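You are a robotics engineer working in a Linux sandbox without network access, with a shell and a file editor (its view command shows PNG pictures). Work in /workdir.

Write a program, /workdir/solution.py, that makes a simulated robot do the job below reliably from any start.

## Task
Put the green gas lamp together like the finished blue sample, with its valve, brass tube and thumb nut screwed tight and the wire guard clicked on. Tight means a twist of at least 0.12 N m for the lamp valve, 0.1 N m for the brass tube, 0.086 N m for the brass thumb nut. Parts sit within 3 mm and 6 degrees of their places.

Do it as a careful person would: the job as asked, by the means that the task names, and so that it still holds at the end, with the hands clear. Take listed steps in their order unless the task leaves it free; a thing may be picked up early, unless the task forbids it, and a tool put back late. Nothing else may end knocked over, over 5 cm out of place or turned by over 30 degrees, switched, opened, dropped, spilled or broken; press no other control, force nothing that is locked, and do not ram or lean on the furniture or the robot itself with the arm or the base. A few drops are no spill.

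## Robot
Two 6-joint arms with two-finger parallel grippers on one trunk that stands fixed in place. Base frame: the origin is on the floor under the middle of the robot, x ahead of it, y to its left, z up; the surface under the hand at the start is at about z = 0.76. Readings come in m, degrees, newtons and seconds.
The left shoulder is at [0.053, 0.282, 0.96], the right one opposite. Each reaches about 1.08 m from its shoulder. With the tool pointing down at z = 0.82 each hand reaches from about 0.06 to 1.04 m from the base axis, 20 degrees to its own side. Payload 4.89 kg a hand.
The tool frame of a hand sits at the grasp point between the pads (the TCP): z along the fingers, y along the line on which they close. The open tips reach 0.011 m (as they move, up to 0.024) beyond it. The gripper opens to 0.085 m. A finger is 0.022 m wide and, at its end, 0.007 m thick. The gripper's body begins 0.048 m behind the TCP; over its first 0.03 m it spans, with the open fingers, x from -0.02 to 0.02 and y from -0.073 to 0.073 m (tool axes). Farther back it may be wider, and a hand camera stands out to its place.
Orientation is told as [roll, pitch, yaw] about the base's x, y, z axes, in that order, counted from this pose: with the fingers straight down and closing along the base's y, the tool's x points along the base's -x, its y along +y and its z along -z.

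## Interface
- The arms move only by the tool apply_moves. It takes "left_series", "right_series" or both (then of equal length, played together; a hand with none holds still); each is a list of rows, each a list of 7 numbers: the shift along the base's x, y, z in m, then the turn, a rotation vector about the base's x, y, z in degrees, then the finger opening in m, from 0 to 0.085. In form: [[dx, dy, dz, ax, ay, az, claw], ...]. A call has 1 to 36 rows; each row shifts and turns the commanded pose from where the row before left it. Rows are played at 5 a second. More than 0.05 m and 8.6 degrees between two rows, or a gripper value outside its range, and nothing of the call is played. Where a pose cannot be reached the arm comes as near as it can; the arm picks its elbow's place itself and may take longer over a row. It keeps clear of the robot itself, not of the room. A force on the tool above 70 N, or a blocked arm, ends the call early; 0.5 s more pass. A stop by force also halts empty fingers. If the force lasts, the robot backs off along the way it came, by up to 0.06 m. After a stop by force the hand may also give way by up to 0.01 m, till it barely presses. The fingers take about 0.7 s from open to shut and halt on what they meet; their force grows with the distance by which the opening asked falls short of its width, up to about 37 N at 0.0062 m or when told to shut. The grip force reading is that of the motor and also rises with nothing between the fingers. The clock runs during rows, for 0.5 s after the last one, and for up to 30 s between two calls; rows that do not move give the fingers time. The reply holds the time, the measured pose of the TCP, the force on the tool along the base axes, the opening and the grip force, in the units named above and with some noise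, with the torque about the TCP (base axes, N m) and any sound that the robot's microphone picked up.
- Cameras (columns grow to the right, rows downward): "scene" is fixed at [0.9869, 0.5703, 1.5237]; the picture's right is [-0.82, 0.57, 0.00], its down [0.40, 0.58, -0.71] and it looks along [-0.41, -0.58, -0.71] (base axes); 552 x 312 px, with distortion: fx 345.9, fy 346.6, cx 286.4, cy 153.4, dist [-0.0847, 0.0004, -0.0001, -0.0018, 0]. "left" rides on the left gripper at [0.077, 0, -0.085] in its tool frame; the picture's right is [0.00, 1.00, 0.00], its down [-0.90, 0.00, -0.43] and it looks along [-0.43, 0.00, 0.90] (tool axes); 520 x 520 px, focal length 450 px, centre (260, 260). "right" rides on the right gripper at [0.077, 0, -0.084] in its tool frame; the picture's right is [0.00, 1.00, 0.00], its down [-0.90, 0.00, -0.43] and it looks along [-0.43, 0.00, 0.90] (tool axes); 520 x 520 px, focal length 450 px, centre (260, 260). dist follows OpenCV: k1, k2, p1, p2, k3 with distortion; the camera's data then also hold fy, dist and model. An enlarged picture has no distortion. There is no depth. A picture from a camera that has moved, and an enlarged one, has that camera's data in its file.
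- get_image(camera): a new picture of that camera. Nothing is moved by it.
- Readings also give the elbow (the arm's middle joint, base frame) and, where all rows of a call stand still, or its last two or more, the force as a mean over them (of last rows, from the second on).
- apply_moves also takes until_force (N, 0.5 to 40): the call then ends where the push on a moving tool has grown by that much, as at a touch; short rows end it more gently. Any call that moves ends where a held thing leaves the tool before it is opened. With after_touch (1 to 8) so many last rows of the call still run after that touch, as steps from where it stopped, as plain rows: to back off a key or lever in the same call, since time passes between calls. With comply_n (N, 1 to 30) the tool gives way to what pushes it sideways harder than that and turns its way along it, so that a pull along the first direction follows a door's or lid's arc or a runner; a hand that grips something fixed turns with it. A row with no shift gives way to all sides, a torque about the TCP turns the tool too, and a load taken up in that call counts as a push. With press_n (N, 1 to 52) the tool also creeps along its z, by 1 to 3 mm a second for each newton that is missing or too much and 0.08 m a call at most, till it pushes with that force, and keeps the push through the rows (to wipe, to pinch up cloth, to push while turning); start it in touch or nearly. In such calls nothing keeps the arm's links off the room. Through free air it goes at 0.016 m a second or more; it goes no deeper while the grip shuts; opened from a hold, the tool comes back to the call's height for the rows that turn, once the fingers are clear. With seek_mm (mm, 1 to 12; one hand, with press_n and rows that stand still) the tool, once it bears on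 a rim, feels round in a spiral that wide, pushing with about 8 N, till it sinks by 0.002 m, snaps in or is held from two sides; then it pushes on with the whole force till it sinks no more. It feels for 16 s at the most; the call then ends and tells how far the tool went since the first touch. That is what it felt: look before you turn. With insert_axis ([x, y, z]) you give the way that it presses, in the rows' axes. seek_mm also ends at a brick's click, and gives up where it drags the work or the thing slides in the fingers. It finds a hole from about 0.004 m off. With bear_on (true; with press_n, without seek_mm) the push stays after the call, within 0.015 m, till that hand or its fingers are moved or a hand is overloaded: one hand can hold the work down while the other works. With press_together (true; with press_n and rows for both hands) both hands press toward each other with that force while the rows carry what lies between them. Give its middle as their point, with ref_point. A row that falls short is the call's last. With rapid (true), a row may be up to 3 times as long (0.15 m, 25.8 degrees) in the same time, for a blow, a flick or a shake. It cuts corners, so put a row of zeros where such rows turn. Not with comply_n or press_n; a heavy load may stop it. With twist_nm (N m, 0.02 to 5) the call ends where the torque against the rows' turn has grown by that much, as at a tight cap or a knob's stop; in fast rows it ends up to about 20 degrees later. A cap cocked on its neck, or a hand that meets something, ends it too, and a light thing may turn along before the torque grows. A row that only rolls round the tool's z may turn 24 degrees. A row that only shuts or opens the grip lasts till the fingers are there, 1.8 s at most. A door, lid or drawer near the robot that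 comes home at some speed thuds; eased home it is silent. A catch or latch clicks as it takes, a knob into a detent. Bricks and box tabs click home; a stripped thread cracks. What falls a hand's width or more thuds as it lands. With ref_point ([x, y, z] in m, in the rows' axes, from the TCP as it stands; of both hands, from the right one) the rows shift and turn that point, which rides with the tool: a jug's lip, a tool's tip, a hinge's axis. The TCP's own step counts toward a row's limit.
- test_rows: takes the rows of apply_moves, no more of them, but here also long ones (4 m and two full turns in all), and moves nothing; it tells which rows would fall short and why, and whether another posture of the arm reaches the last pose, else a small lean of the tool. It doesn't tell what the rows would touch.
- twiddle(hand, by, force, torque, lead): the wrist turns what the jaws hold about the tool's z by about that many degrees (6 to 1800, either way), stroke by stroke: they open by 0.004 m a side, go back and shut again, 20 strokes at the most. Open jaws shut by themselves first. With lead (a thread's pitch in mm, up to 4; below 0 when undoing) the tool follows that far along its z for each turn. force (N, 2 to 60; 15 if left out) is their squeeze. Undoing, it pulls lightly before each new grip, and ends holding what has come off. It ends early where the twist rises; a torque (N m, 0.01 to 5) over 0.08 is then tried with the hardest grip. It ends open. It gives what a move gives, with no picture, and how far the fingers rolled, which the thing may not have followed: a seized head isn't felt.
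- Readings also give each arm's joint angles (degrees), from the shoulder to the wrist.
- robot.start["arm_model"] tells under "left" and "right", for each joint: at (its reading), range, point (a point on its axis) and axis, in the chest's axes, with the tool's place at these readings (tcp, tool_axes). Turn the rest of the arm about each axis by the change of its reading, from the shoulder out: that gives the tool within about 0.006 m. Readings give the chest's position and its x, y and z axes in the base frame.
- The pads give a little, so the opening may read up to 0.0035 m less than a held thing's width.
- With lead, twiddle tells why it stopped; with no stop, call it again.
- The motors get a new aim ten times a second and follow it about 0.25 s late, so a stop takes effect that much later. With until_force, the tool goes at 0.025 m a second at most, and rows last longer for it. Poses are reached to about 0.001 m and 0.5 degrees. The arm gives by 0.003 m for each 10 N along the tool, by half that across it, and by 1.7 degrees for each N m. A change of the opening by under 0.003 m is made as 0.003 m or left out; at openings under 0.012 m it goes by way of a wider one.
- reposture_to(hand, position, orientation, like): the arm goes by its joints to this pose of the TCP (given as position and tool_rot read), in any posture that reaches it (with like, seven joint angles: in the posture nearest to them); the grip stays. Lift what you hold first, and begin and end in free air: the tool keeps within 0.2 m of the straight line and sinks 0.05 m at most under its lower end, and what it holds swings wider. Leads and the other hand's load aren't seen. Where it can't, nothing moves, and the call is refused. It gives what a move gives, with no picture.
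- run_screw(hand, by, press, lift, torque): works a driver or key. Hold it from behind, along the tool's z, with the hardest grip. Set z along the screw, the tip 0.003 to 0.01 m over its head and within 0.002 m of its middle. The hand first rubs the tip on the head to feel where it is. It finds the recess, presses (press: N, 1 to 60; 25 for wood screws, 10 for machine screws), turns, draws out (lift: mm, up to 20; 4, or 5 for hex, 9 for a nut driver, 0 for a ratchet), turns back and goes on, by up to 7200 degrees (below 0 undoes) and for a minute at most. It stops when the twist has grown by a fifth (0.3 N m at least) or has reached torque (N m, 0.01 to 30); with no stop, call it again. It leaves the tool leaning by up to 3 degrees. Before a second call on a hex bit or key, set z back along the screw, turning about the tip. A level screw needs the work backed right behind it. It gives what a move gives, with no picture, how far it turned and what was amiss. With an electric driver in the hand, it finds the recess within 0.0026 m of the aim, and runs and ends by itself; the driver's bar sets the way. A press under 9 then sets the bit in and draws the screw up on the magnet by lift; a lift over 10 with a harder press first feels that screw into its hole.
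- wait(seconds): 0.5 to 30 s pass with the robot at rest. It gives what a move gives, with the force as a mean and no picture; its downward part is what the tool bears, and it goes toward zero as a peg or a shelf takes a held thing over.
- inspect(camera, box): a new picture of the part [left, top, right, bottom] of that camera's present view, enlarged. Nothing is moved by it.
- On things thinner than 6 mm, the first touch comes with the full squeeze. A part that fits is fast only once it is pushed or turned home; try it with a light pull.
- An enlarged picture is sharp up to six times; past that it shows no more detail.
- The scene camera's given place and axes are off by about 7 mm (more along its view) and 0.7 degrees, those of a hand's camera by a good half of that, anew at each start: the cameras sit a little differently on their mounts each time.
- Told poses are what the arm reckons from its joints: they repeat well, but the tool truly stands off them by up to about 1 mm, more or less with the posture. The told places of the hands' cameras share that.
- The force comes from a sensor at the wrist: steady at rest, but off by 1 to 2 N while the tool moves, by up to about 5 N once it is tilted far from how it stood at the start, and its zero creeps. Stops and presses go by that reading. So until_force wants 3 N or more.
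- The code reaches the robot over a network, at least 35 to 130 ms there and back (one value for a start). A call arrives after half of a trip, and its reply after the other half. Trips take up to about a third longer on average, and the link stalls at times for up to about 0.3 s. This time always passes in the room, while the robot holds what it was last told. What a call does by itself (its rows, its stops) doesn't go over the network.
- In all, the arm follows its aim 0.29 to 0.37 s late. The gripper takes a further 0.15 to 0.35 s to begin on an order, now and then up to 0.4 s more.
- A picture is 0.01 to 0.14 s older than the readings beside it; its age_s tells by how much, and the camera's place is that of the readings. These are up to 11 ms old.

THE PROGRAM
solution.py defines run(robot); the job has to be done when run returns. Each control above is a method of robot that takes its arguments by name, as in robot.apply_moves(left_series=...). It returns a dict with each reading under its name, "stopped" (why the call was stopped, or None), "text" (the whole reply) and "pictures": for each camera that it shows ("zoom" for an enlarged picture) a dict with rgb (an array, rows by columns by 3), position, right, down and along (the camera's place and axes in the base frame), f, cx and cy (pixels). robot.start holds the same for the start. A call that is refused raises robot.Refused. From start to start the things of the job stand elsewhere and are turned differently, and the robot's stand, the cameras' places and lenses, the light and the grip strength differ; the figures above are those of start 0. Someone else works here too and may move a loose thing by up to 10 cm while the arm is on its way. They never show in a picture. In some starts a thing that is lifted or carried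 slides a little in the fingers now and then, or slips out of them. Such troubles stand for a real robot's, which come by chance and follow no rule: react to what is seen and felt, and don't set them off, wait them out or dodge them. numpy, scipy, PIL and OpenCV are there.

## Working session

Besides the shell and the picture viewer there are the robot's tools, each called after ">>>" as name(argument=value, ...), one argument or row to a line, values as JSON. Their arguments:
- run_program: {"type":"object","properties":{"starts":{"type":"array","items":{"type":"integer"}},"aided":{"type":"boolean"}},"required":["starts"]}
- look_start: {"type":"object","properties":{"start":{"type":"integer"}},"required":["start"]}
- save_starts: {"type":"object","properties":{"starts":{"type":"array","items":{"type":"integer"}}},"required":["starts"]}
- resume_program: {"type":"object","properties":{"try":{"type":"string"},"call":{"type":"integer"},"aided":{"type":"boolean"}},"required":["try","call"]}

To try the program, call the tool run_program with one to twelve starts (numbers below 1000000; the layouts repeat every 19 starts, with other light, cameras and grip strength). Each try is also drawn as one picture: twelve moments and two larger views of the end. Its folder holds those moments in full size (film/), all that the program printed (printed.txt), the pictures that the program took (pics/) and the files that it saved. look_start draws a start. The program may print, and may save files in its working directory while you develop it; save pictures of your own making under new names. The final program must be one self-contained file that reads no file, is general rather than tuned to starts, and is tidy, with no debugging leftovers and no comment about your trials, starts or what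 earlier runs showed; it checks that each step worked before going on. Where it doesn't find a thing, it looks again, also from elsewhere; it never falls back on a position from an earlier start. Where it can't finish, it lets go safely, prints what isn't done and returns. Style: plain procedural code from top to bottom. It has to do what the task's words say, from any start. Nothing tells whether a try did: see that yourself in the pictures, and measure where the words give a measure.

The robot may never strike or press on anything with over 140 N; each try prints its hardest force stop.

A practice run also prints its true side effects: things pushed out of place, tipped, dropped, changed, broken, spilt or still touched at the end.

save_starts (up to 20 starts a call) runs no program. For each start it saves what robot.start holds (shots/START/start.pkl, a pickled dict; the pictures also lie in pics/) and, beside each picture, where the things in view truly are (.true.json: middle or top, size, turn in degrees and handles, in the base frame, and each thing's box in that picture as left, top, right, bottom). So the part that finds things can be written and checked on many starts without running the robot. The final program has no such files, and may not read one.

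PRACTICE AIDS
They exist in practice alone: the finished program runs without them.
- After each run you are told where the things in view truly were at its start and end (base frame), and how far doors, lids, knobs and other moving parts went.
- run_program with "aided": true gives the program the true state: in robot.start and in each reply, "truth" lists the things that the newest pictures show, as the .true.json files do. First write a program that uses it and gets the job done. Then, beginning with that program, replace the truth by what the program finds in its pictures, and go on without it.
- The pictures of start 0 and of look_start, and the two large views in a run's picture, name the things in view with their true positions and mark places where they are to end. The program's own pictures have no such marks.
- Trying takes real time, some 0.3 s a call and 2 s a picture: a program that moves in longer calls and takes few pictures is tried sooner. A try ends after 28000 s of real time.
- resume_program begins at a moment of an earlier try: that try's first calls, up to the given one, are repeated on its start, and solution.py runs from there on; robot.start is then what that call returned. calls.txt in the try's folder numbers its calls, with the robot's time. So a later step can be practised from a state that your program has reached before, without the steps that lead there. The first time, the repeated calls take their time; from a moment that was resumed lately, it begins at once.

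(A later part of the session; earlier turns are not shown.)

```bash
cd /workdir && cat src/55_find* src/60_handle*
```

```text
# ---------------------------------------------------------------- finding things on the table

def hues_of(view):
    """The picture in the terms of the paints: zero is the wood, the commonest warm colour."""
    logs = np.log(cv2.GaussianBlur(view["rgb"], (0, 0), 0.7).astype(np.float32) + 8)
    hues = np.dstack([logs[..., 0] - logs[..., 1], logs[..., 2] - logs[..., 1], logs.mean(2)])
    warmth = hues[..., 0] - hues[..., 1]
    return hues - np.median(hues[np.abs(warmth - np.percentile(warmth, 85)) < 0.25], 0)


def stressed(hues):
    """Lightness counts less than colour, and not at all on wood, where the shadows lie."""
    weight = 0.45 * np.clip(np.hypot(hues[..., 0], hues[..., 1]) * 5 - 0.6, 0, 1)
    return np.stack([hues[..., 0], hues[..., 1], hues[..., 2] * weight], -1).astype(np.float32)


def seen_in(view, image, points):
    """The image's values at points of the room; NaN where they are out of sight."""
    pixels = project(view, points)
    return np.where(in_picture(pixels) & (sample(view["fingers"], pixels) < 0.5), sample(image, pixels), np.nan)


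def cells(step):
    """Points of the table's plane, as far as the arms can come."""
    return np.stack(np.meshgrid(np.arange(0.3, 1.16, step), np.arange(-0.8, 0.8, step), [TABLE], indexing="ij"), -1)[:, :, 0]


def find_table(views):
    """The table's near, far, right and left edge, from where the wood shows."""
    grid = cells(0.005)
    wood = np.zeros(grid.shape[:2], np.uint8)
    for view in views:
        wood |= seen_in(view, np.linalg.norm(view["hues"][..., :2], axis=2), grid) < 0.22
    wood = cv2.morphologyEx(cv2.medianBlur(wood, 5), cv2.MORPH_OPEN, np.ones((9, 9), np.uint8))
    count, labels = cv2.connectedComponents(wood)
    if count < 2:
        raise Setback("no table shows")
    top = grid[labels == np.bincount(labels[labels > 0]).argmax()]
    return top[:, 0].min(), top[:, 0].max(), top[:, 1].min(), top[:, 1].max()


def shape_of(name):
    return stacked(now.built) if name == "cartridge" else SHAPES[name]


def skin_of(shape):
    """Points all over a shape, and their paints."""
    points, paints = [], []
    for body in shape:
        for a, b in zip(body["profile"], body["profile"][1:]):
            for r, s in np.linspace(a, b, int(np.linalg.norm(b - a) / 0.0008) + 2):
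                around = np.linspace(0, 2 * np.pi, int(r * 8000) + 4)
                points.append(np.stack([r * np.cos(around), r * np.sin(around), s + 0 * around], 1) @ body["axes"].T + body["origin"])
                paints.append(np.tile(RIM if body["paint"] == CLEAR and a[1] == b[1] > 0 else body["paint"], (len(around), 1)))
    return np.vstack(points), stressed(np.vstack(paints))


def likeness(view, skin, pose, reach):
    """Paints the part into the view, up to reach pixels off. Gives the best likeness (0 to 1), the
    share of the part that is in sight, and the shift."""
    points = skin[0] @ pose[1].T + pose[0]
    pixels = np.round(project(view, points)).astype(int)
    if not in_picture(pixels, reach + 9 - BORDER).all():
        return 0.0, 0.0, np.zeros(2)
    corner, size = pixels.min(0) - 7, np.ptp(pixels, axis=0) + 15
    order = np.argsort(points @ -view["axes"][:, 2])
    painted = np.zeros((size[1], size[0], 3), np.float32)
    painted[tuple((pixels - corner)[order, ::-1].T)] = skin[1][order]
    near = cv2.dilate(painted.any(2).astype(np.float32), np.ones((15, 15), np.uint8))
    painted = cv2.GaussianBlur(painted, (0, 0), 1.0)
    x, y = corner + BORDER - reach
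    window = np.s_[y:y + size[1] + 2 * reach, x:x + size[0] + 2 * reach]
    free = view["free"][window]
    hues = view["padded"][window] * free[..., None]
    power = (painted ** 2).sum(2)
    both, own, theirs = (cv2.matchTemplate(a, b, cv2.TM_CCORR)
                         for a, b in ((hues, painted), (free, power), ((hues ** 2).sum(2), near)))
    scores = 2 * both / (own + theirs + 1e-3)
    best = np.unravel_index((scores * np.minimum(own / power.sum() + 0.4, 1)).argmax(), scores.shape)
    return scores[best], own[best] / power.sum(), np.array(best[::-1]) - reach


BORDER = 150
# Lying: the foot's height over the table (mm), the tilt, and the rolls (degrees).
LYING = dict(valve=(16, 90, (78, -78)), tube=(8.5, 90, (0,)), guard=(33.2, 97.3, (0,)), burner=(11, 90, (0,)),
             mantle=(9.5, 87, (0,)), glass=(25, 90, (0,)), nut=(10.9, 90, (0,)))


def rests(name):
    """The ways in which a part can rest on the table, with its middle over the origin."""
    yaws = dict(cartridge=range(0, 120, 8), sample=range(0, 120, 8), valve=range(0, 360, 20), guard=range(0, 90, 15))
    ways = [(0, turn(UP, yaw)) for yaw in yaws.get(name, [0])]
    if name in LYING:
        height, tilt, rolls = LYING[name]
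        headings = range(0, 180 if name in ("glass", "nut") else 360, 10 if name == "guard" else 20)
        ways += [(height, turn(UP, yaw) @ turn(EY, tilt) @ turn(UP, roll)) for roll in rolls for yaw in headings]
    return [(UP * (TABLE + height * MM) - axes[:, 2] * [1, 1, 0] * MIDDLE[name], axes) for height, axes in ways]


def open_up(view, things):
    """Notes the pixels that show the table, or something on it other than these things."""
    top, taken = np.zeros((2, 520, 520), np.float32)
    near, far, right, left = now.table
    blot(view, top, np.array([(x, y, TABLE) for x in (near + 0.006, far + 0.3) for y in (right + 0.006, left - 0.006)]))
    for name, pose in things.items():
        for points in hull_of(SHAPES[name], pose, 0.004):
            blot(view, taken, points)
    view["free"] = np.pad(top * (1 - taken) * (1 - view["fingers"]), BORDER)
    view["padded"] = np.pad(stressed(view["hues"]), ((BORDER, BORDER), (BORDER, BORDER), (0, 0)))


# Half the size of a thing's main patch of colour, and that patch's height over the table (mm).
PATCH = dict(sample=(50, 70), cartridge=(50, 70), valve=(17, 18), holder=(30, 8), tube=(11, 10), burner=(10, 10),
             mantle=(11, 17), glass=(30, 50), guard=(45, 28), hood=(35, 8), nut=(10, 8))


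def hints(view, name):
    """(strength, place, view) wherever a patch of about the thing's colour and size shows within reach."""
    paint, hues = stressed(np.array(SHAPES[name][0]["paint"])), view["padded"]
    alike = np.clip(hues @ paint / (paint @ paint), 0, 1) * (hues @ unit(paint) > 0.8 * np.linalg.norm(hues, axis=2))
    spread = PATCH[name][0] * MM * view["f"] / (view["at"][2] - TABLE) * 0.6
    alike = cv2.resize((alike * view["free"]).astype(np.float32), None, fx=0.5, fy=0.5, interpolation=cv2.INTER_AREA)
    blobs = cv2.GaussianBlur(alike, (0, 0), spread / 2) - cv2.GaussianBlur(alike, (0, 0), spread)
    for row, col in np.argwhere((blobs == cv2.dilate(blobs, np.ones((9, 9), np.uint8))) & (blobs > 0.02)):
        at = ray_to_plane(view, np.array([col, row]) * 2 + 0.5 - BORDER, UP * (TABLE + PATCH[name][1] * MM)) * [1, 1, 0]
        if min(gap(at, shoulder(hand)) for hand in SIDE) < 1.02:
            yield blobs[row, col], at, view


def rated(views, view, skin, name, pose):
    """(score, name, pose) after a fit to one view's edges; the score draws on all views."""
    match = 0.7
    if name in ORDER:
        pose, match = refine([view], name, pose, slack_of(name, pose), level_frame(pose), (4, 3, 2, 2))
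    scores, shares = np.array([likeness(other, skin, pose, 12)[:2] for other in views]).T
    return 0.7 * scores @ shares ** 2 / ((shares ** 2).sum() + 0.1) + 0.3 * match, name, pose


def best_rest(view, skin, name, ways, at):
    """The way to rest, and the place near at, in which the thing looks most like the picture; None if it doesn't."""
    for _ in range(3):
        trials = [(*likeness(view, skin, shifted(way, at), 8 + PATCH[name][0] // 2), shifted(way, at)) for way in ways]
        score, _, shift, pose = max(trials, key=lambda trial: trial[0] * min(trial[1] + 0.4, 1))
        if score < 0.35:
            return None
        middle = middle_of(name, pose)
        by = ray_to_plane(view, project(view, middle) + shift, middle) - middle
        at = at + by
        if np.abs(shift).max() < 6 + PATCH[name][0] // 4:
            break
    return shifted(pose, by)


def candidates(views, name):
    """(score, name, pose) for the places where the thing might be."""
    skin, tried, found = skin_of(shape_of(name)), [], []
    kinds = [[way for way in rests(name) if is_lying(way) == lying] for lying in (False, True)]
    for _, at, view in sorted((hint for view in views for hint in hints(view, name)), key=lambda hint: -hint[0]):
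        if len(tried) >= (12 if name in ORDER else 3) or any(gap(at, other) < PATCH[name][0] * MM / 2 + 0.004 for other in tried):
            continue
        tried.append(at)
        poses = [best_rest(view, skin, name, ways, at) for ways in kinds if ways]
        found += [rated(views, view, skin, name, pose) for pose in poses if pose is not None]
    return found


def locate(views, wanted):
    """The poses of the wanted things that show. The big and plain ones go first and are then left out."""
    things = {}
    for group in (["sample"], ["cartridge"], ["hood", "valve"], ["holder", "tube", "nut", "mantle"], ["burner", "guard", "glass"],
                  ORDER):
        for view in views:
            open_up(view, things)
        found = [entry for name in group if name in wanted and name not in things for entry in candidates(views, name)]
        for score, name, pose in sorted(found, key=lambda entry: -entry[0]):
            middle = middle_of(name, pose)
            taken = any(gap(middle, post) < post[2] + 0.003 for other in things for post in posts_of(other, things[other]))
            if score > 0.62 and name not in things and not taken and inset(middle) > 0:
                things[name] = pose
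        if "cartridge" in things:
            things.update({name: shifted(things["cartridge"], UP * SEAT[name]) for name in now.built})
    return things


def find_clutter(views, things):
    """Posts for whatever else stands on the table: columns that no view looks through."""
    grid = cells(0.015)
    columns = grid.reshape(-1, 1, 3) + UP * np.arange(0.004, 0.25, 0.01)[:, None]
    odd = []
    for view in views:
        open_up(view, things)
        strange = (np.hypot(view["hues"][..., 0], view["hues"][..., 1]) > 0.25) | (view["hues"][..., 2] < -0.6)
        strange = cv2.morphologyEx(strange.astype(np.float32), cv2.MORPH_CLOSE, np.ones((9, 9), np.uint8))
        free = view["free"][BORDER:-BORDER, BORDER:-BORDER] > 0
        odd.append(seen_in(view, np.where(free, strange, np.nan).astype(np.float32), columns))
    filled = ~(np.array(odd) < 0.5).any(0) & (np.array(odd) > 0.5).any(0)
    levels = np.cumprod(filled, 1).sum(1).reshape(grid.shape[:2]).astype(np.uint8)
    levels = np.minimum(levels, np.maximum(cv2.medianBlur(levels, 3), 1))
    known = np.array([post for name, pose in things.items() for post in posts_of(name, pose)] + [(9, 9, 0, 0)])
    places, heights = grid[levels > 0], levels[levels > 0] * 0.01
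    return [(*at[:2], 0.012, TABLE + height) for at, height, apart in zip(places, heights, distances(places, known))
            if apart > 0.02 and inset(at) > 0.02 and min(gap(at, shoulder(hand)) for hand in SIDE) < 1.05]


# ---------------------------------------------------------------- ways to take hold of a part
# A grasp is (width, the part's pose in the tool frame).

# Standing: width, and height of the finger tips over the part's foot (mm).
TOP_GRIPS = dict(cartridge=(10.4, 97.3), valve=(32, 10), holder=(56.3, 5), tube=(17, 12.5), burner=(22, 2.5),
                 mantle=(20.7, 5), glass=(50, 44), guard=(17.8, 86), hood=(22, 11.5), nut=(21.7, 2.5))
# Lying: width, the pads' least distance from the foot, their depth under the axis (mm), and the
# range of the hand's slant toward the part's top (degrees).
SIDE_GRIPS = dict(valve=[(45.5, 3, 13, -40, 55)], tube=[(17, 3, 6, -40, 55)], burner=[(22, 2, 6, -40, 30)],
                  mantle=[(20.7, 3, 7, -40, 55)], glass=[(50, 15, 15, -40, 40)], nut=[(21.7, 2, 8.5, -40, 30)],
                  guard=[(17.8, 86, 16, 20, 55), (64, 2, 16, -40, 30)])
FRAIL = ("mantle", "glass")
PAD = 0.011  # half a pad's width
SPARE = 0.014  # by how much the fingers open wider than the part


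def top_grasps(name, pose, leans=(0,)):
    size, height = np.array(TOP_GRIPS[name]) * MM
    yaws = np.arange(-180, 180, 15)
    if name == "valve":
        yaws = np.degrees(np.arctan2(pose[1][1, 0], pose[1][0, 0])) + np.array([0, 15, -15, 180, 165, 195])
    for lean in leans:
        for yaw in yaws:
            axes = tool_axes(yaw, lean)
            tip = pose[0] + UP * height
            if lean:
                lower = axes[:, 0] * -np.sign(axes[2, 0])
                tip = tip + unit(lower * [1, 1, 0]) * min(0.3 * size, 0.006) - lower * PAD
            yield size, compose(invert((tip - axes[:, 2] * tip_length(size), axes)), pose)


def side_grasps(name, pose, slants):
    along = pose[1][:, 2]
    across = unit(cross(UP, along))
    over = cross(along, across)
    aside = across * np.sign(across @ pose[1][:, 0]) * 0.0068 if name == "valve" else 0
    for slant in slants:
        sine, cosine = np.sin(np.radians(slant)), np.cos(np.radians(slant))
        z = -along * sine - over * cosine
        for size, start, depth, least, most in SIDE_GRIPS.get(name, []):
            tip = pose[0] + aside + along * (start * MM + PAD * cosine) + over * (PAD * abs(sine) - depth * MM)
            for y in (across, -across) if least <= slant <= most else ():
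                at = tip - z * tip_length(size * MM), np.stack([cross(y, z), y, z], 1)
                yield size * MM, compose(invert(at), pose)


def any_grasps(name, pose):
    if is_lying(pose):
        return side_grasps(name, pose, (-40, -20, 0, 20, 30, 40, 50))
    return top_grasps(name, pose, (0, 10, 20, 30))


def tool_for(pose, held):
    """Where the tool is when the part that it holds is at pose."""
    return compose(pose, invert(held))


def backed(pose, by):
    return shifted(pose, -pose[1][:, 2] * by)


def strain(hand, pose):
    """A small cost (as m of room) for postures near the joints' ends."""
    joints = joints_for(hand, pose)
    spare = np.minimum(joints - LIMITS[:, 0], LIMITS[:, 1] - joints)
    return 0.004 * np.exp(-spare / 20).sum() + 2e-5 * abs(joints[5])


def sight(hand, pose, point, around):
    """The least room (m) between the posts and the camera's line of sight to a point."""
    eye = compose(pose, now.mount[hand])[0]
    return distances(point + np.linspace(0.15, 1, 10)[:, None] * (eye - point), around).min()


def ease_of(hand, grasp, pose, around):
    """How easily a hand comes to a part at pose or leaves it there, as m of room; None if it can't."""
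    at, room = tool_for(pose, grasp[1]), 0.02
    for other in (at, backed(at, 0.07), shifted(at, UP * 0.04)):
        room = min(room, clearance(hand, other, grasp[0] + SPARE, around))
        if room < 0.005:
            return None
    seen = sight(hand, shifted(backed(at, 0.06), -at[1][:, 0] * 0.04), at[0] + at[1][:, 2] * 0.015, around)
    return (room - strain(hand, at) - 0.3 * max(0.02 - seen, 0) - 0.006 * np.hypot(*at[1][:2, 2])
            + now.chance.uniform(0, 0.003 * min(now.setbacks, 3)))


def ranked(grasps, pose, around):
    """(ease, hand, grasp) for all that have room, the best first."""
    found = [(ease_of(hand, grasp, pose, around), hand, grasp) for grasp in grasps for hand in SIDE]
    return sorted((entry for entry in found if entry[0] is not None), key=lambda entry: -entry[0])


# ---------------------------------------------------------------- looking closely

ROUND = dict(cartridge="nipple", valve="neck", guard="boss")  # pieces that look the same however the part is turned


def level_frame(pose):
    """Axes along and across a lying part, and up."""
    along = unit(pose[1][:, 2] * [1, 1, 0]) if is_lying(pose) else EX
    return np.stack([along, cross(UP, along), UP], 1)


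def slack_of(name, pose):
    """How a part that rests on the table can be off, in its level frame."""
    keyed = 8 * (name in ("valve", "guard"))
    return (3, 3, 0.3, keyed, 0.5, 5) if is_lying(pose) else (3, 3, 0.3, 0, 0, keyed)


def fit_resting(view, name, pose, radius):
    """The pose of a part that is within radius of pose and at its height, and how well it matches."""
    start, _ = slide(view, name, pose, radius)
    found, match = refine([view], name, start, slack_of(name, pose), level_frame(pose))
    return shifted(found, UP * (middle_of(name, pose) - middle_of(name, found))[2]), match


def measure(hand, name, pose, radius=0.01):
    """The exact pose of a part that is near pose, from an enlarged picture."""
    if name == "cartridge":
        return measure(hand, "nipple", pose, radius)
    view = close_view(hand, name, pose, radius)
    found, match = fit_resting(view, name, pose, radius)
    if is_lying(pose) and name in ("valve", "tube", "burner", "mantle", "nut"):
        reverse, rival = fit_resting(view, name, compose(found, (UP * 2 * MIDDLE[name], turn(EX, 180))), radius)
        if rival > match + 0.04:
            found, match = reverse, rival
    if match < (0.35 if name in now.built else 0.5):
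        raise Setback(f"the {name} doesn't show where it was")
    return found


def shows_at(hand, name, pose):
    """Whether a picture shows the part at pose, to 3 mm."""
    mark = ROUND.get(name, name) if not is_lying(pose) else name
    found, match = refine([close_view(hand, mark, pose)], mark, pose, (1, 1, 2, 2, 2, 0), reaches=(2, 1.5, 1, 0.6, 0.4, 0.3))
    return match > 0.35 and np.linalg.norm(middle_of(mark, found) - middle_of(mark, pose)) < 0.003


def look_pose(hand, pose, opening, load=None):
    """The pose shifted so that the camera looks more nearly along the fingers at what is under them."""
    around = posts()
    for by in (0.055, 0.04, 0.02):
        aside = shifted(pose, -pose[1][:, 0] * by)
        if min(clearance(hand, between(pose, aside, share), opening, around, load) for share in (0.5, 1)) > 0.006:
            return aside
    return pose


def holds(hand):
    return width(hand) > now.claw[hand] + 0.0015


def check_hold(hand):
    """Measures how the part sits in the fingers, where it may have slid down; tells whether it shows there."""
    name, held = now.load[hand]
    if not holds(hand):
        raise Setback(f"the {name} has left the fingers")
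    expected = compose(tool(hand), held)
    view = close_view(hand, name, shifted(expected, -UP * 0.004), 0.01)
    ray, frame = unit(middle_of(name, expected) - view["at"]), view["tool"][1]
    keyed = 6 * (name in ("valve", "guard"))
    spin = (0.7, 1.5, keyed) if abs(held[1][2, 2]) > 0.98 else (3, 3, 3)
    pose, match = refine([view], name, slide(view, name, expected, 0.003, ray)[0], (1.5, 1, 0.3, *spin), frame, prior=expected)
    lower = [shifted(expected, -UP * drop * MM) for drop in (1.5, 3, 5, 7, 9, 12, 15, 18, 21, 24, 28)]
    starts = sorted(((*slide(view, name, prior, 0.005, ray), prior) for prior in lower), key=lambda entry: -entry[1])
    fits = [refine([view], name, start, (1.5, 1, 3, 2, 6, max(spin[2], 1)), frame, (2, 1.5, 1, 1, 0.6, 0.4, 0.3, 0.3), prior)
            for start, _, prior in starts[:3]]
    pose, match = max(fits + [(pose, match + 0.05)], key=lambda fit: fit[1])
    if match > 0.45:
        now.load[hand] = name, compose(invert(view["tool"]), pose)
    return match > 0.45


# ---------------------------------------------------------------- picking up and setting down

def come_to(hand, name, at, back):
    """Brings the open fingers round a part, along the tool's axis."""
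    glide(hand, line(now.aim[hand], backed(at, back), 0.02) + line(backed(at, back), backed(at, min(back, 0.04)), 0.01))
    if feel(hand, at, 5, 0.004) and np.linalg.norm(tool(hand)[0] - at[0]) > 2.5 * MM:
        raise Setback(f"the fingers met something on their way to the {name}")


def grip(hand, name, size):
    set_claw(hand, size - 0.005 if name in FRAIL else 0)
    if not -0.0035 < width(hand) - size < 0.002:
        raise Setback(f"the fingers shut to {width(hand) / MM:.0f} mm on the {name}")


def pick(hand, name, grasp):
    size, held = grasp
    back, planned = 0.07 if name in ("glass", "guard") else 0.06, now.things[name]
    travel(hand, look_pose(hand, backed(tool_for(planned, held), back), size + SPARE), size + SPARE)
    pose = now.things[name] = measure(hand, name, planned)
    if pose[1][:, 2] @ planned[1][:, 2] < 0.9:
        raise Setback(f"the {name} lies another way than it seemed to")
    come_to(hand, name, tool_for(pose, held), back)
    if not shows_at(hand, name, pose):
        raise Setback(f"the {name} isn't between the fingers")
    grip(hand, name, size)
    place, axes = compose(invert(tool(hand)), pose)
    now.load[hand], now.taken = (name, (np.array([place[0], held[0][1], place[2]]), axes)), now.things.pop(name)
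    move(hand, shifted(now.aim[hand], UP * (0.009 if name == "cartridge" else 0.03)), 0.006)


def let_go(hand, back=0.06):
    now.load[hand] = None
    set_claw(hand, width(hand) + SPARE)
    move(hand, backed(now.aim[hand], back), 0.012)


def set_down(hand, pose):
    name = now.load[hand][0]

    def tool_at(height):
        return shifted(tool_for(pose, now.load[hand][1]), UP * height)

    if name == "cartridge":
        move(hand, tool_at(0.009), 0.008)
    else:
        travel(hand, tool_at(0.035))
        if check_hold(hand):
            glide(hand, line(now.aim[hand], tool_at(0.012), 0.006), until_force=10)
    if not feel(hand, tool_at(-0.012), 4, 0.0012):
        raise Setback(f"the {name} didn't touch the table")
    if name != "cartridge" and tool(hand)[0][2] > tool_at(0.008)[0][2] and check_hold(hand) and tool(hand)[0][2] > tool_at(0.008)[0][2]:
        now.clutter.append((*pose[0][:2], 0.05, TABLE + 0.01))
        raise Setback(f"the {name} met something on its way to the table")
    now.things[name] = pose
    let_go(hand)
    now.things[name] = measure(hand, name, pose)
```

```bash
cd /workdir && cat src/70_survey* src/75_plan*
```

```text
# ---------------------------------------------------------------- the survey and the cameras' calibration

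def survey():
    """Looks over the table from above with both hands, and from more places while something is missing."""
    wanted = ["sample", "cartridge"] + [name for name in ORDER if name not in now.built]
    views = []
    for attempt in range(3):
        for hand in sorted(SIDE, key=lambda hand: now.parked[hand]):
            for x, y in ((0.66, 0.11), (0.66, 0.33)):
                dx, dy, yaw = now.chance.uniform(-1, 1, 3) * [0.05, 0.08, 25] * (attempt + now.setbacks > 1 or attempt > 0)
                travel(hand, (np.array([x + dx, SIDE[hand] * y + dy, 1.15]), tool_axes(yaw, 6)), 0.085)
                views.append(wide_view(hand))
                views[-1]["hues"] = hues_of(views[-1])
        now.table = find_table(views)
        things = locate(views, wanted)
        if all(name in things for name in wanted[1:]):
            break
    now.things, now.clutter = things, find_clutter(views, things)
    pose_of("cartridge")


def pose_of(name):
    if name not in now.things:
        raise Setback(f"the {name} isn't found")
    return now.things[name]


def touch_table(hand):
    """Finds the table's height in this arm's own reckoning."""
    grid, around = cells(0.02).reshape(-1, 3), posts()
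    grid = grid[[inset(at) > 0.04 for at in grid]]
    merits = np.minimum(distances(grid, around), 0.06) - 0.1 * np.hypot(grid[:, 0] - 0.72, grid[:, 1] - 0.1 * SIDE[hand])
    poses = ((at + UP * tip_length(0.02), tool_axes(yaw)) for at in grid[np.argsort(-merits)] for yaw in (0, 45, -45))
    pose = next((pose for pose in poses if all(clearance(hand, backed(pose, by), 0.02, around) > 0.02 for by in (0, 0.04))), None)
    if pose is None:
        raise Setback("no free place on the table")
    travel(hand, backed(pose, 0.04), 0.02)
    if not feel(hand, backed(pose, -0.02), 3.5, 0.002):
        raise Setback("the fingers didn't touch the table")
    if tool(hand)[0][2] - pose[0][2] > 0.008:
        raise Setback("the fingers met something on their way to the table")
    move(hand, backed(now.aim[hand], 0.004))
    feel(hand, backed(now.aim[hand], -0.008), 3.5, 0.0005)
    now.rise[hand] += tool(hand)[0][2] - pose[0][2]
    now.aim[hand] = tool(hand)
    move(hand, backed(pose, 0.05))


# From where a hand looks at a part to calibrate its camera: offset (m) and yaw.
LOOKS = [(0, 0, 0.19, 0), (0, 0, 0.07, 0), (0, 0, 0.07, 80), (0, 0, 0.19, 80), (0, 0.06, 0.13, 0), (-0.045, 0, 0.11, 0),
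         (0.06, 0, 0.11, 0), (0, -0.06, 0.13, 0), (0, 0, 0.19, -80), (0, 0, 0.07, -80)]


def looks_at(hand, name):
    at, around = middle_of(name, now.things[name]), posts(name)
    poses = [(now.things[name][0] + offset, tool_axes(yaw)) for *offset, yaw in LOOKS]
    return [pose for pose in poses if clearance(hand, pose, 0.085, around) > 0.018 and sight(hand, pose, at, around) > 0.012]


def sighting(view, name, pose, radius):
    """The part's middle in the camera's own axes, with its distance taken from its size; None if it doesn't match."""
    ray = unit(middle_of(name, pose) - view["at"])
    starts = [slide(view, name, shifted(pose, ray * depth), radius, ray) for depth in np.linspace(-0.6, 0.6, 7) * radius]
    start = max(starts, key=lambda entry: entry[1])[0]
    found, match = refine([view], name, start, (3, 3, 6, 0, 0, 0), view["axes"], (1.5, 1.5, 1, 1, 0.6, 0.4, 0.3, 0.3))
    return (middle_of(name, found) - view["at"]) @ view["axes"] if match > 0.5 else None


def calibrate(hand):
    """Finds how the camera sits on the hand, from pictures of one standing part from many sides."""
    standing = [name for name in ("holder", "hood", "burner", "nut") if name in now.things and tilt_of(now.things[name]) < 20]
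    if not standing:
        raise Setback("no part stands where the cameras can be calibrated on it")
    touch_table(hand)
    name = max(standing, key=lambda name: len(looks_at(hand, name)) + now.chance.uniform(0, 3 * now.setbacks))
    first, height, sights = now.mount[hand], middle_of(name, now.things[name])[2], []

    def mount_for(guess):
        return compose(first, (guess[:3], Rotation.from_rotvec(guess[3:6]).as_matrix()))

    def errors(guess):
        found = [guess[:3] / 0.04, guess[3:6] / 0.07]
        for at, seen in sights:
            eye, axes = compose(at, mount_for(guess))
            local = (np.append(guess[6:], height) - eye) @ axes
            found.append(np.append(local[:2] - seen[:2] * local[2] / seen[2], 0.04 * (local[2] - seen[2])) / MM)
        return np.concatenate(found)

    guess = np.r_[np.zeros(6), now.things[name][0][:2]]
    for pose in looks_at(hand, name):
        travel(hand, pose, 0.085)
        radius = 0.016 if len(sights) < 4 else 0.008
        view = close_view(hand, name, now.things[name], radius)
        seen = sighting(view, name, now.things[name], radius)
        if seen is not None:
            sights.append((view["tool"], seen))
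            guess = least_squares(errors, guess, x_scale=MM, loss="soft_l1", f_scale=0.3).x
            now.mount[hand], now.things[name] = mount_for(guess), (np.append(guess[6:], TABLE), np.eye(3))
    if len(sights) < 6 or np.abs(errors(guess)[6:]).mean() > 0.3:
        now.mount[hand] = first
        raise Setback(f"the {hand} camera's pictures of the {name} don't agree")
    now.calibrated[hand] = True


# ---------------------------------------------------------------- arranging the parts on the table

STAND = 0.095  # the radius that the cartridge's feet take up


def loose_parts():
    return [name for name in ORDER if name in now.things and name not in now.built]


def lamp_before(name):
    """Posts for the lamp at the work spot, as it will be when this part's turn comes."""
    parts = ["cartridge"] + ORDER[:ORDER.index(name)]
    return [post for part in parts for post in posts_of(part, (now.spot + UP * SEAT[part], now.things["cartridge"][1]))]


def lane_to(spot):
    """Posts for the room that the cartridge needs on its way to spot."""
    start, axes = now.things["cartridge"]
    low = np.array([post for post in posts_of("cartridge", (start, axes)) if post[3] < TABLE + 0.03])
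    steps = np.linspace(0, spot - start, int(gap(spot, start) / 0.012) + 1)[1:]
    return np.vstack([low + [*step[:2], 0, 0] for step in steps] + [(*spot[:2], STAND, TABLE)])


def room_beside(found, lane):
    """The least level distance between two sets of posts."""
    found = np.array(found)
    return (distances(np.c_[found[:, :2], np.zeros(len(found))], lane) - found[:, 2]).min()


def in_the_way(spot):
    lane = lane_to(spot)
    return [name for name in loose_parts() if room_beside(posts_of(name, now.things[name]), lane) < 0.005]


def choose_spot():
    """Where to build the lamp: both hands reach down on it there, and little has to be cleared away."""
    start, fixed = now.things["cartridge"][0], posts("cartridge", *ORDER)
    fixed, best = fixed[(fixed[:, 3] > TABLE + 0.015) | (fixed[:, 0] > 2)], None
    for spot in [start] + [at for at in cells(0.01).reshape(-1, 3) if inset(at) > 0.07 and abs(at[1]) < 0.2 and at[0] < 0.85]:
        if min(joints_for(hand, (spot + UP * 0.35, tool_axes(0)))[2] for hand in SIDE) < LIMITS[2, 0] + 2:
            continue
        cost = 0.5 * len(in_the_way(spot)) + 60 * max(0.135 - distances(spot[None] + UP * 0.05, fixed)[0], 0)
        if spot is not start:
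            cost += 1 + 3 * gap(spot, start) + 20 * max(0.1 - inset(spot), 0) + 300 * max(0.008 - room_beside(fixed, lane_to(spot)), 0)
        if best is None or cost < best[0]:
            best = cost, spot
    if best is None:
        raise Setback("no place to build the lamp")
    return best[1]


def free_spots(name, near):
    """(cost, place) for some places where the part can be put down, well apart from one another."""
    size = max(r for r, _ in STEPS[name]) * MM + 0.012 * (name == "valve")
    grid = cells(0.015).reshape(-1, 3)
    grid = grid[[inset(at) > size + 0.02 and abs(at[1]) < 0.5 and min(gap(at, shoulder(hand)) for hand in SIDE) < 0.87 for at in grid]]
    room = distances(grid, np.vstack([posts(name), lane_to(now.spot)])) - size
    costs = 0.3 * np.maximum(0.06 - room, 0) + 0.02 * np.hypot(*(grid - near).T[:2]) + 0.1 * np.maximum(0.07 - np.array([inset(at) for at in grid]), 0)
    chosen = []
    for index in np.argsort(costs):
        if room[index] > 0.012 and len(chosen) < 16 and all(gap(grid[index], at) > 0.05 for _, at in chosen):
            chosen.append((costs[index], grid[index]))
    return chosen


def is_handy(name, pose):
    """Whether the part can be taken on from there: straight down if it stands, to be stood up if it lies."""
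    grasps = side_grasps(name, pose, (30, 40)) if is_lying(pose) else top_grasps(name, pose)
    around = np.vstack([posts(name, "cartridge"), lamp_before(name)])
    return any((ease_of(hand, grasp, pose, around) or 0) > 0.004 for grasp in grasps for hand in SIDE)


def best_move(name, pose, options):
    """(hand, grasp, new pose) that leaves the part standing, or else lying a better way; None if there is none."""
    around = posts(name)
    barred = np.vstack([around, lane_to(now.spot)])
    for height, axes in [(0, np.eye(3))] + ([(pose[0][2] - TABLE, pose[1])] if is_lying(pose) else []):
        plans = []
        usable = [option for option in options if (axes @ option[2][1][1].T)[2, 2] < -0.2][:12]
        for cost, spot in free_spots(name, middle_of(name, pose)):
            for yaw in range(0, 360, 30):
                turned = turn(UP, yaw) @ axes
                target = spot + UP * height - turned[:, 2] * [1, 1, 0] * MIDDLE[name], turned
                if room_beside(posts_of(name, target), barred) < 0.008:
                    continue
                for ease, hand, grasp in usable:
                    there = ease_of(hand, grasp, target, around)
                    if there is not None:
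                        plans.append((min(ease, there) + 0.3 * (ease + there) - cost, hand, grasp, target))
        refused = []
        for _, hand, grasp, target in sorted(plans, key=lambda plan: -plan[0]):
            if len(refused) < 40 and not any(target is other for other in refused):
                if is_handy(name, target):
                    return hand, grasp, target
                refused.append(target)
    return None


def relocate(name):
    """Moves a part to a handy place or, where it is hemmed in, one of its neighbours."""
    middle = middle_of(name, now.things[name])
    for part in sorted(loose_parts(), key=lambda part: gap(middle_of(part, now.things[part]), middle))[:4]:
        pose = now.things[part]
        plan = best_move(part, pose, ranked(any_grasps(part, pose), pose, posts(part)))
        if plan:
            pick(plan[0], part, plan[1])
            set_down(plan[0], plan[2])
            return
    raise Setback(f"no way to move the {name}")


def bring_cartridge():
    now.spot = choose_spot()
    for _ in range(10):
        if in_the_way(now.spot):
            relocate(in_the_way(now.spot)[0])
    if in_the_way(now.spot):
        raise Setback("the cartridge's way doesn't get clear")
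    pose, around = now.things["cartridge"], posts("cartridge")
    if gap(pose[0], now.spot) == 0:
        return
    target = now.spot, pose[1]
    for _, hand, grasp in ranked(any_grasps("cartridge", pose), pose, around):
        if all(ease_of(hand, grasp, between(pose, target, share), around) for share in (0.25, 0.5, 0.75, 1)):
            pick(hand, "cartridge", grasp)
            set_down(hand, target)
            now.spot = now.things["cartridge"][0]
            return
    raise Setback("no way to carry the cartridge")


def make_room(name):
    """Moves a part away while that is easy, if the growing lamp would come to bar the way to it."""
    for _ in range(4):
        pose, around = pose_of(name), np.vstack([posts("cartridge", *ORDER), lamp_before(name)])
        if any((ease_of(hand, grasp, pose, around) or 0) > 0.003 for grasp in any_grasps(name, pose) for hand in SIDE):
            return
        relocate(name)


def fetch(name):
    """Gets the part upright into a hand that points straight down; gives that hand."""
    for _ in range(6):
        pose = pose_of(name)
        options = ranked(top_grasps(name, pose), pose, posts(name)) if tilt_of(pose) < 20 else []
        if options:
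            pick(options[0][1], name, options[0][2])
            return options[0][1]
        relocate(name)
    raise Setback(f"the {name} doesn't come to stand where a hand can take it")
```

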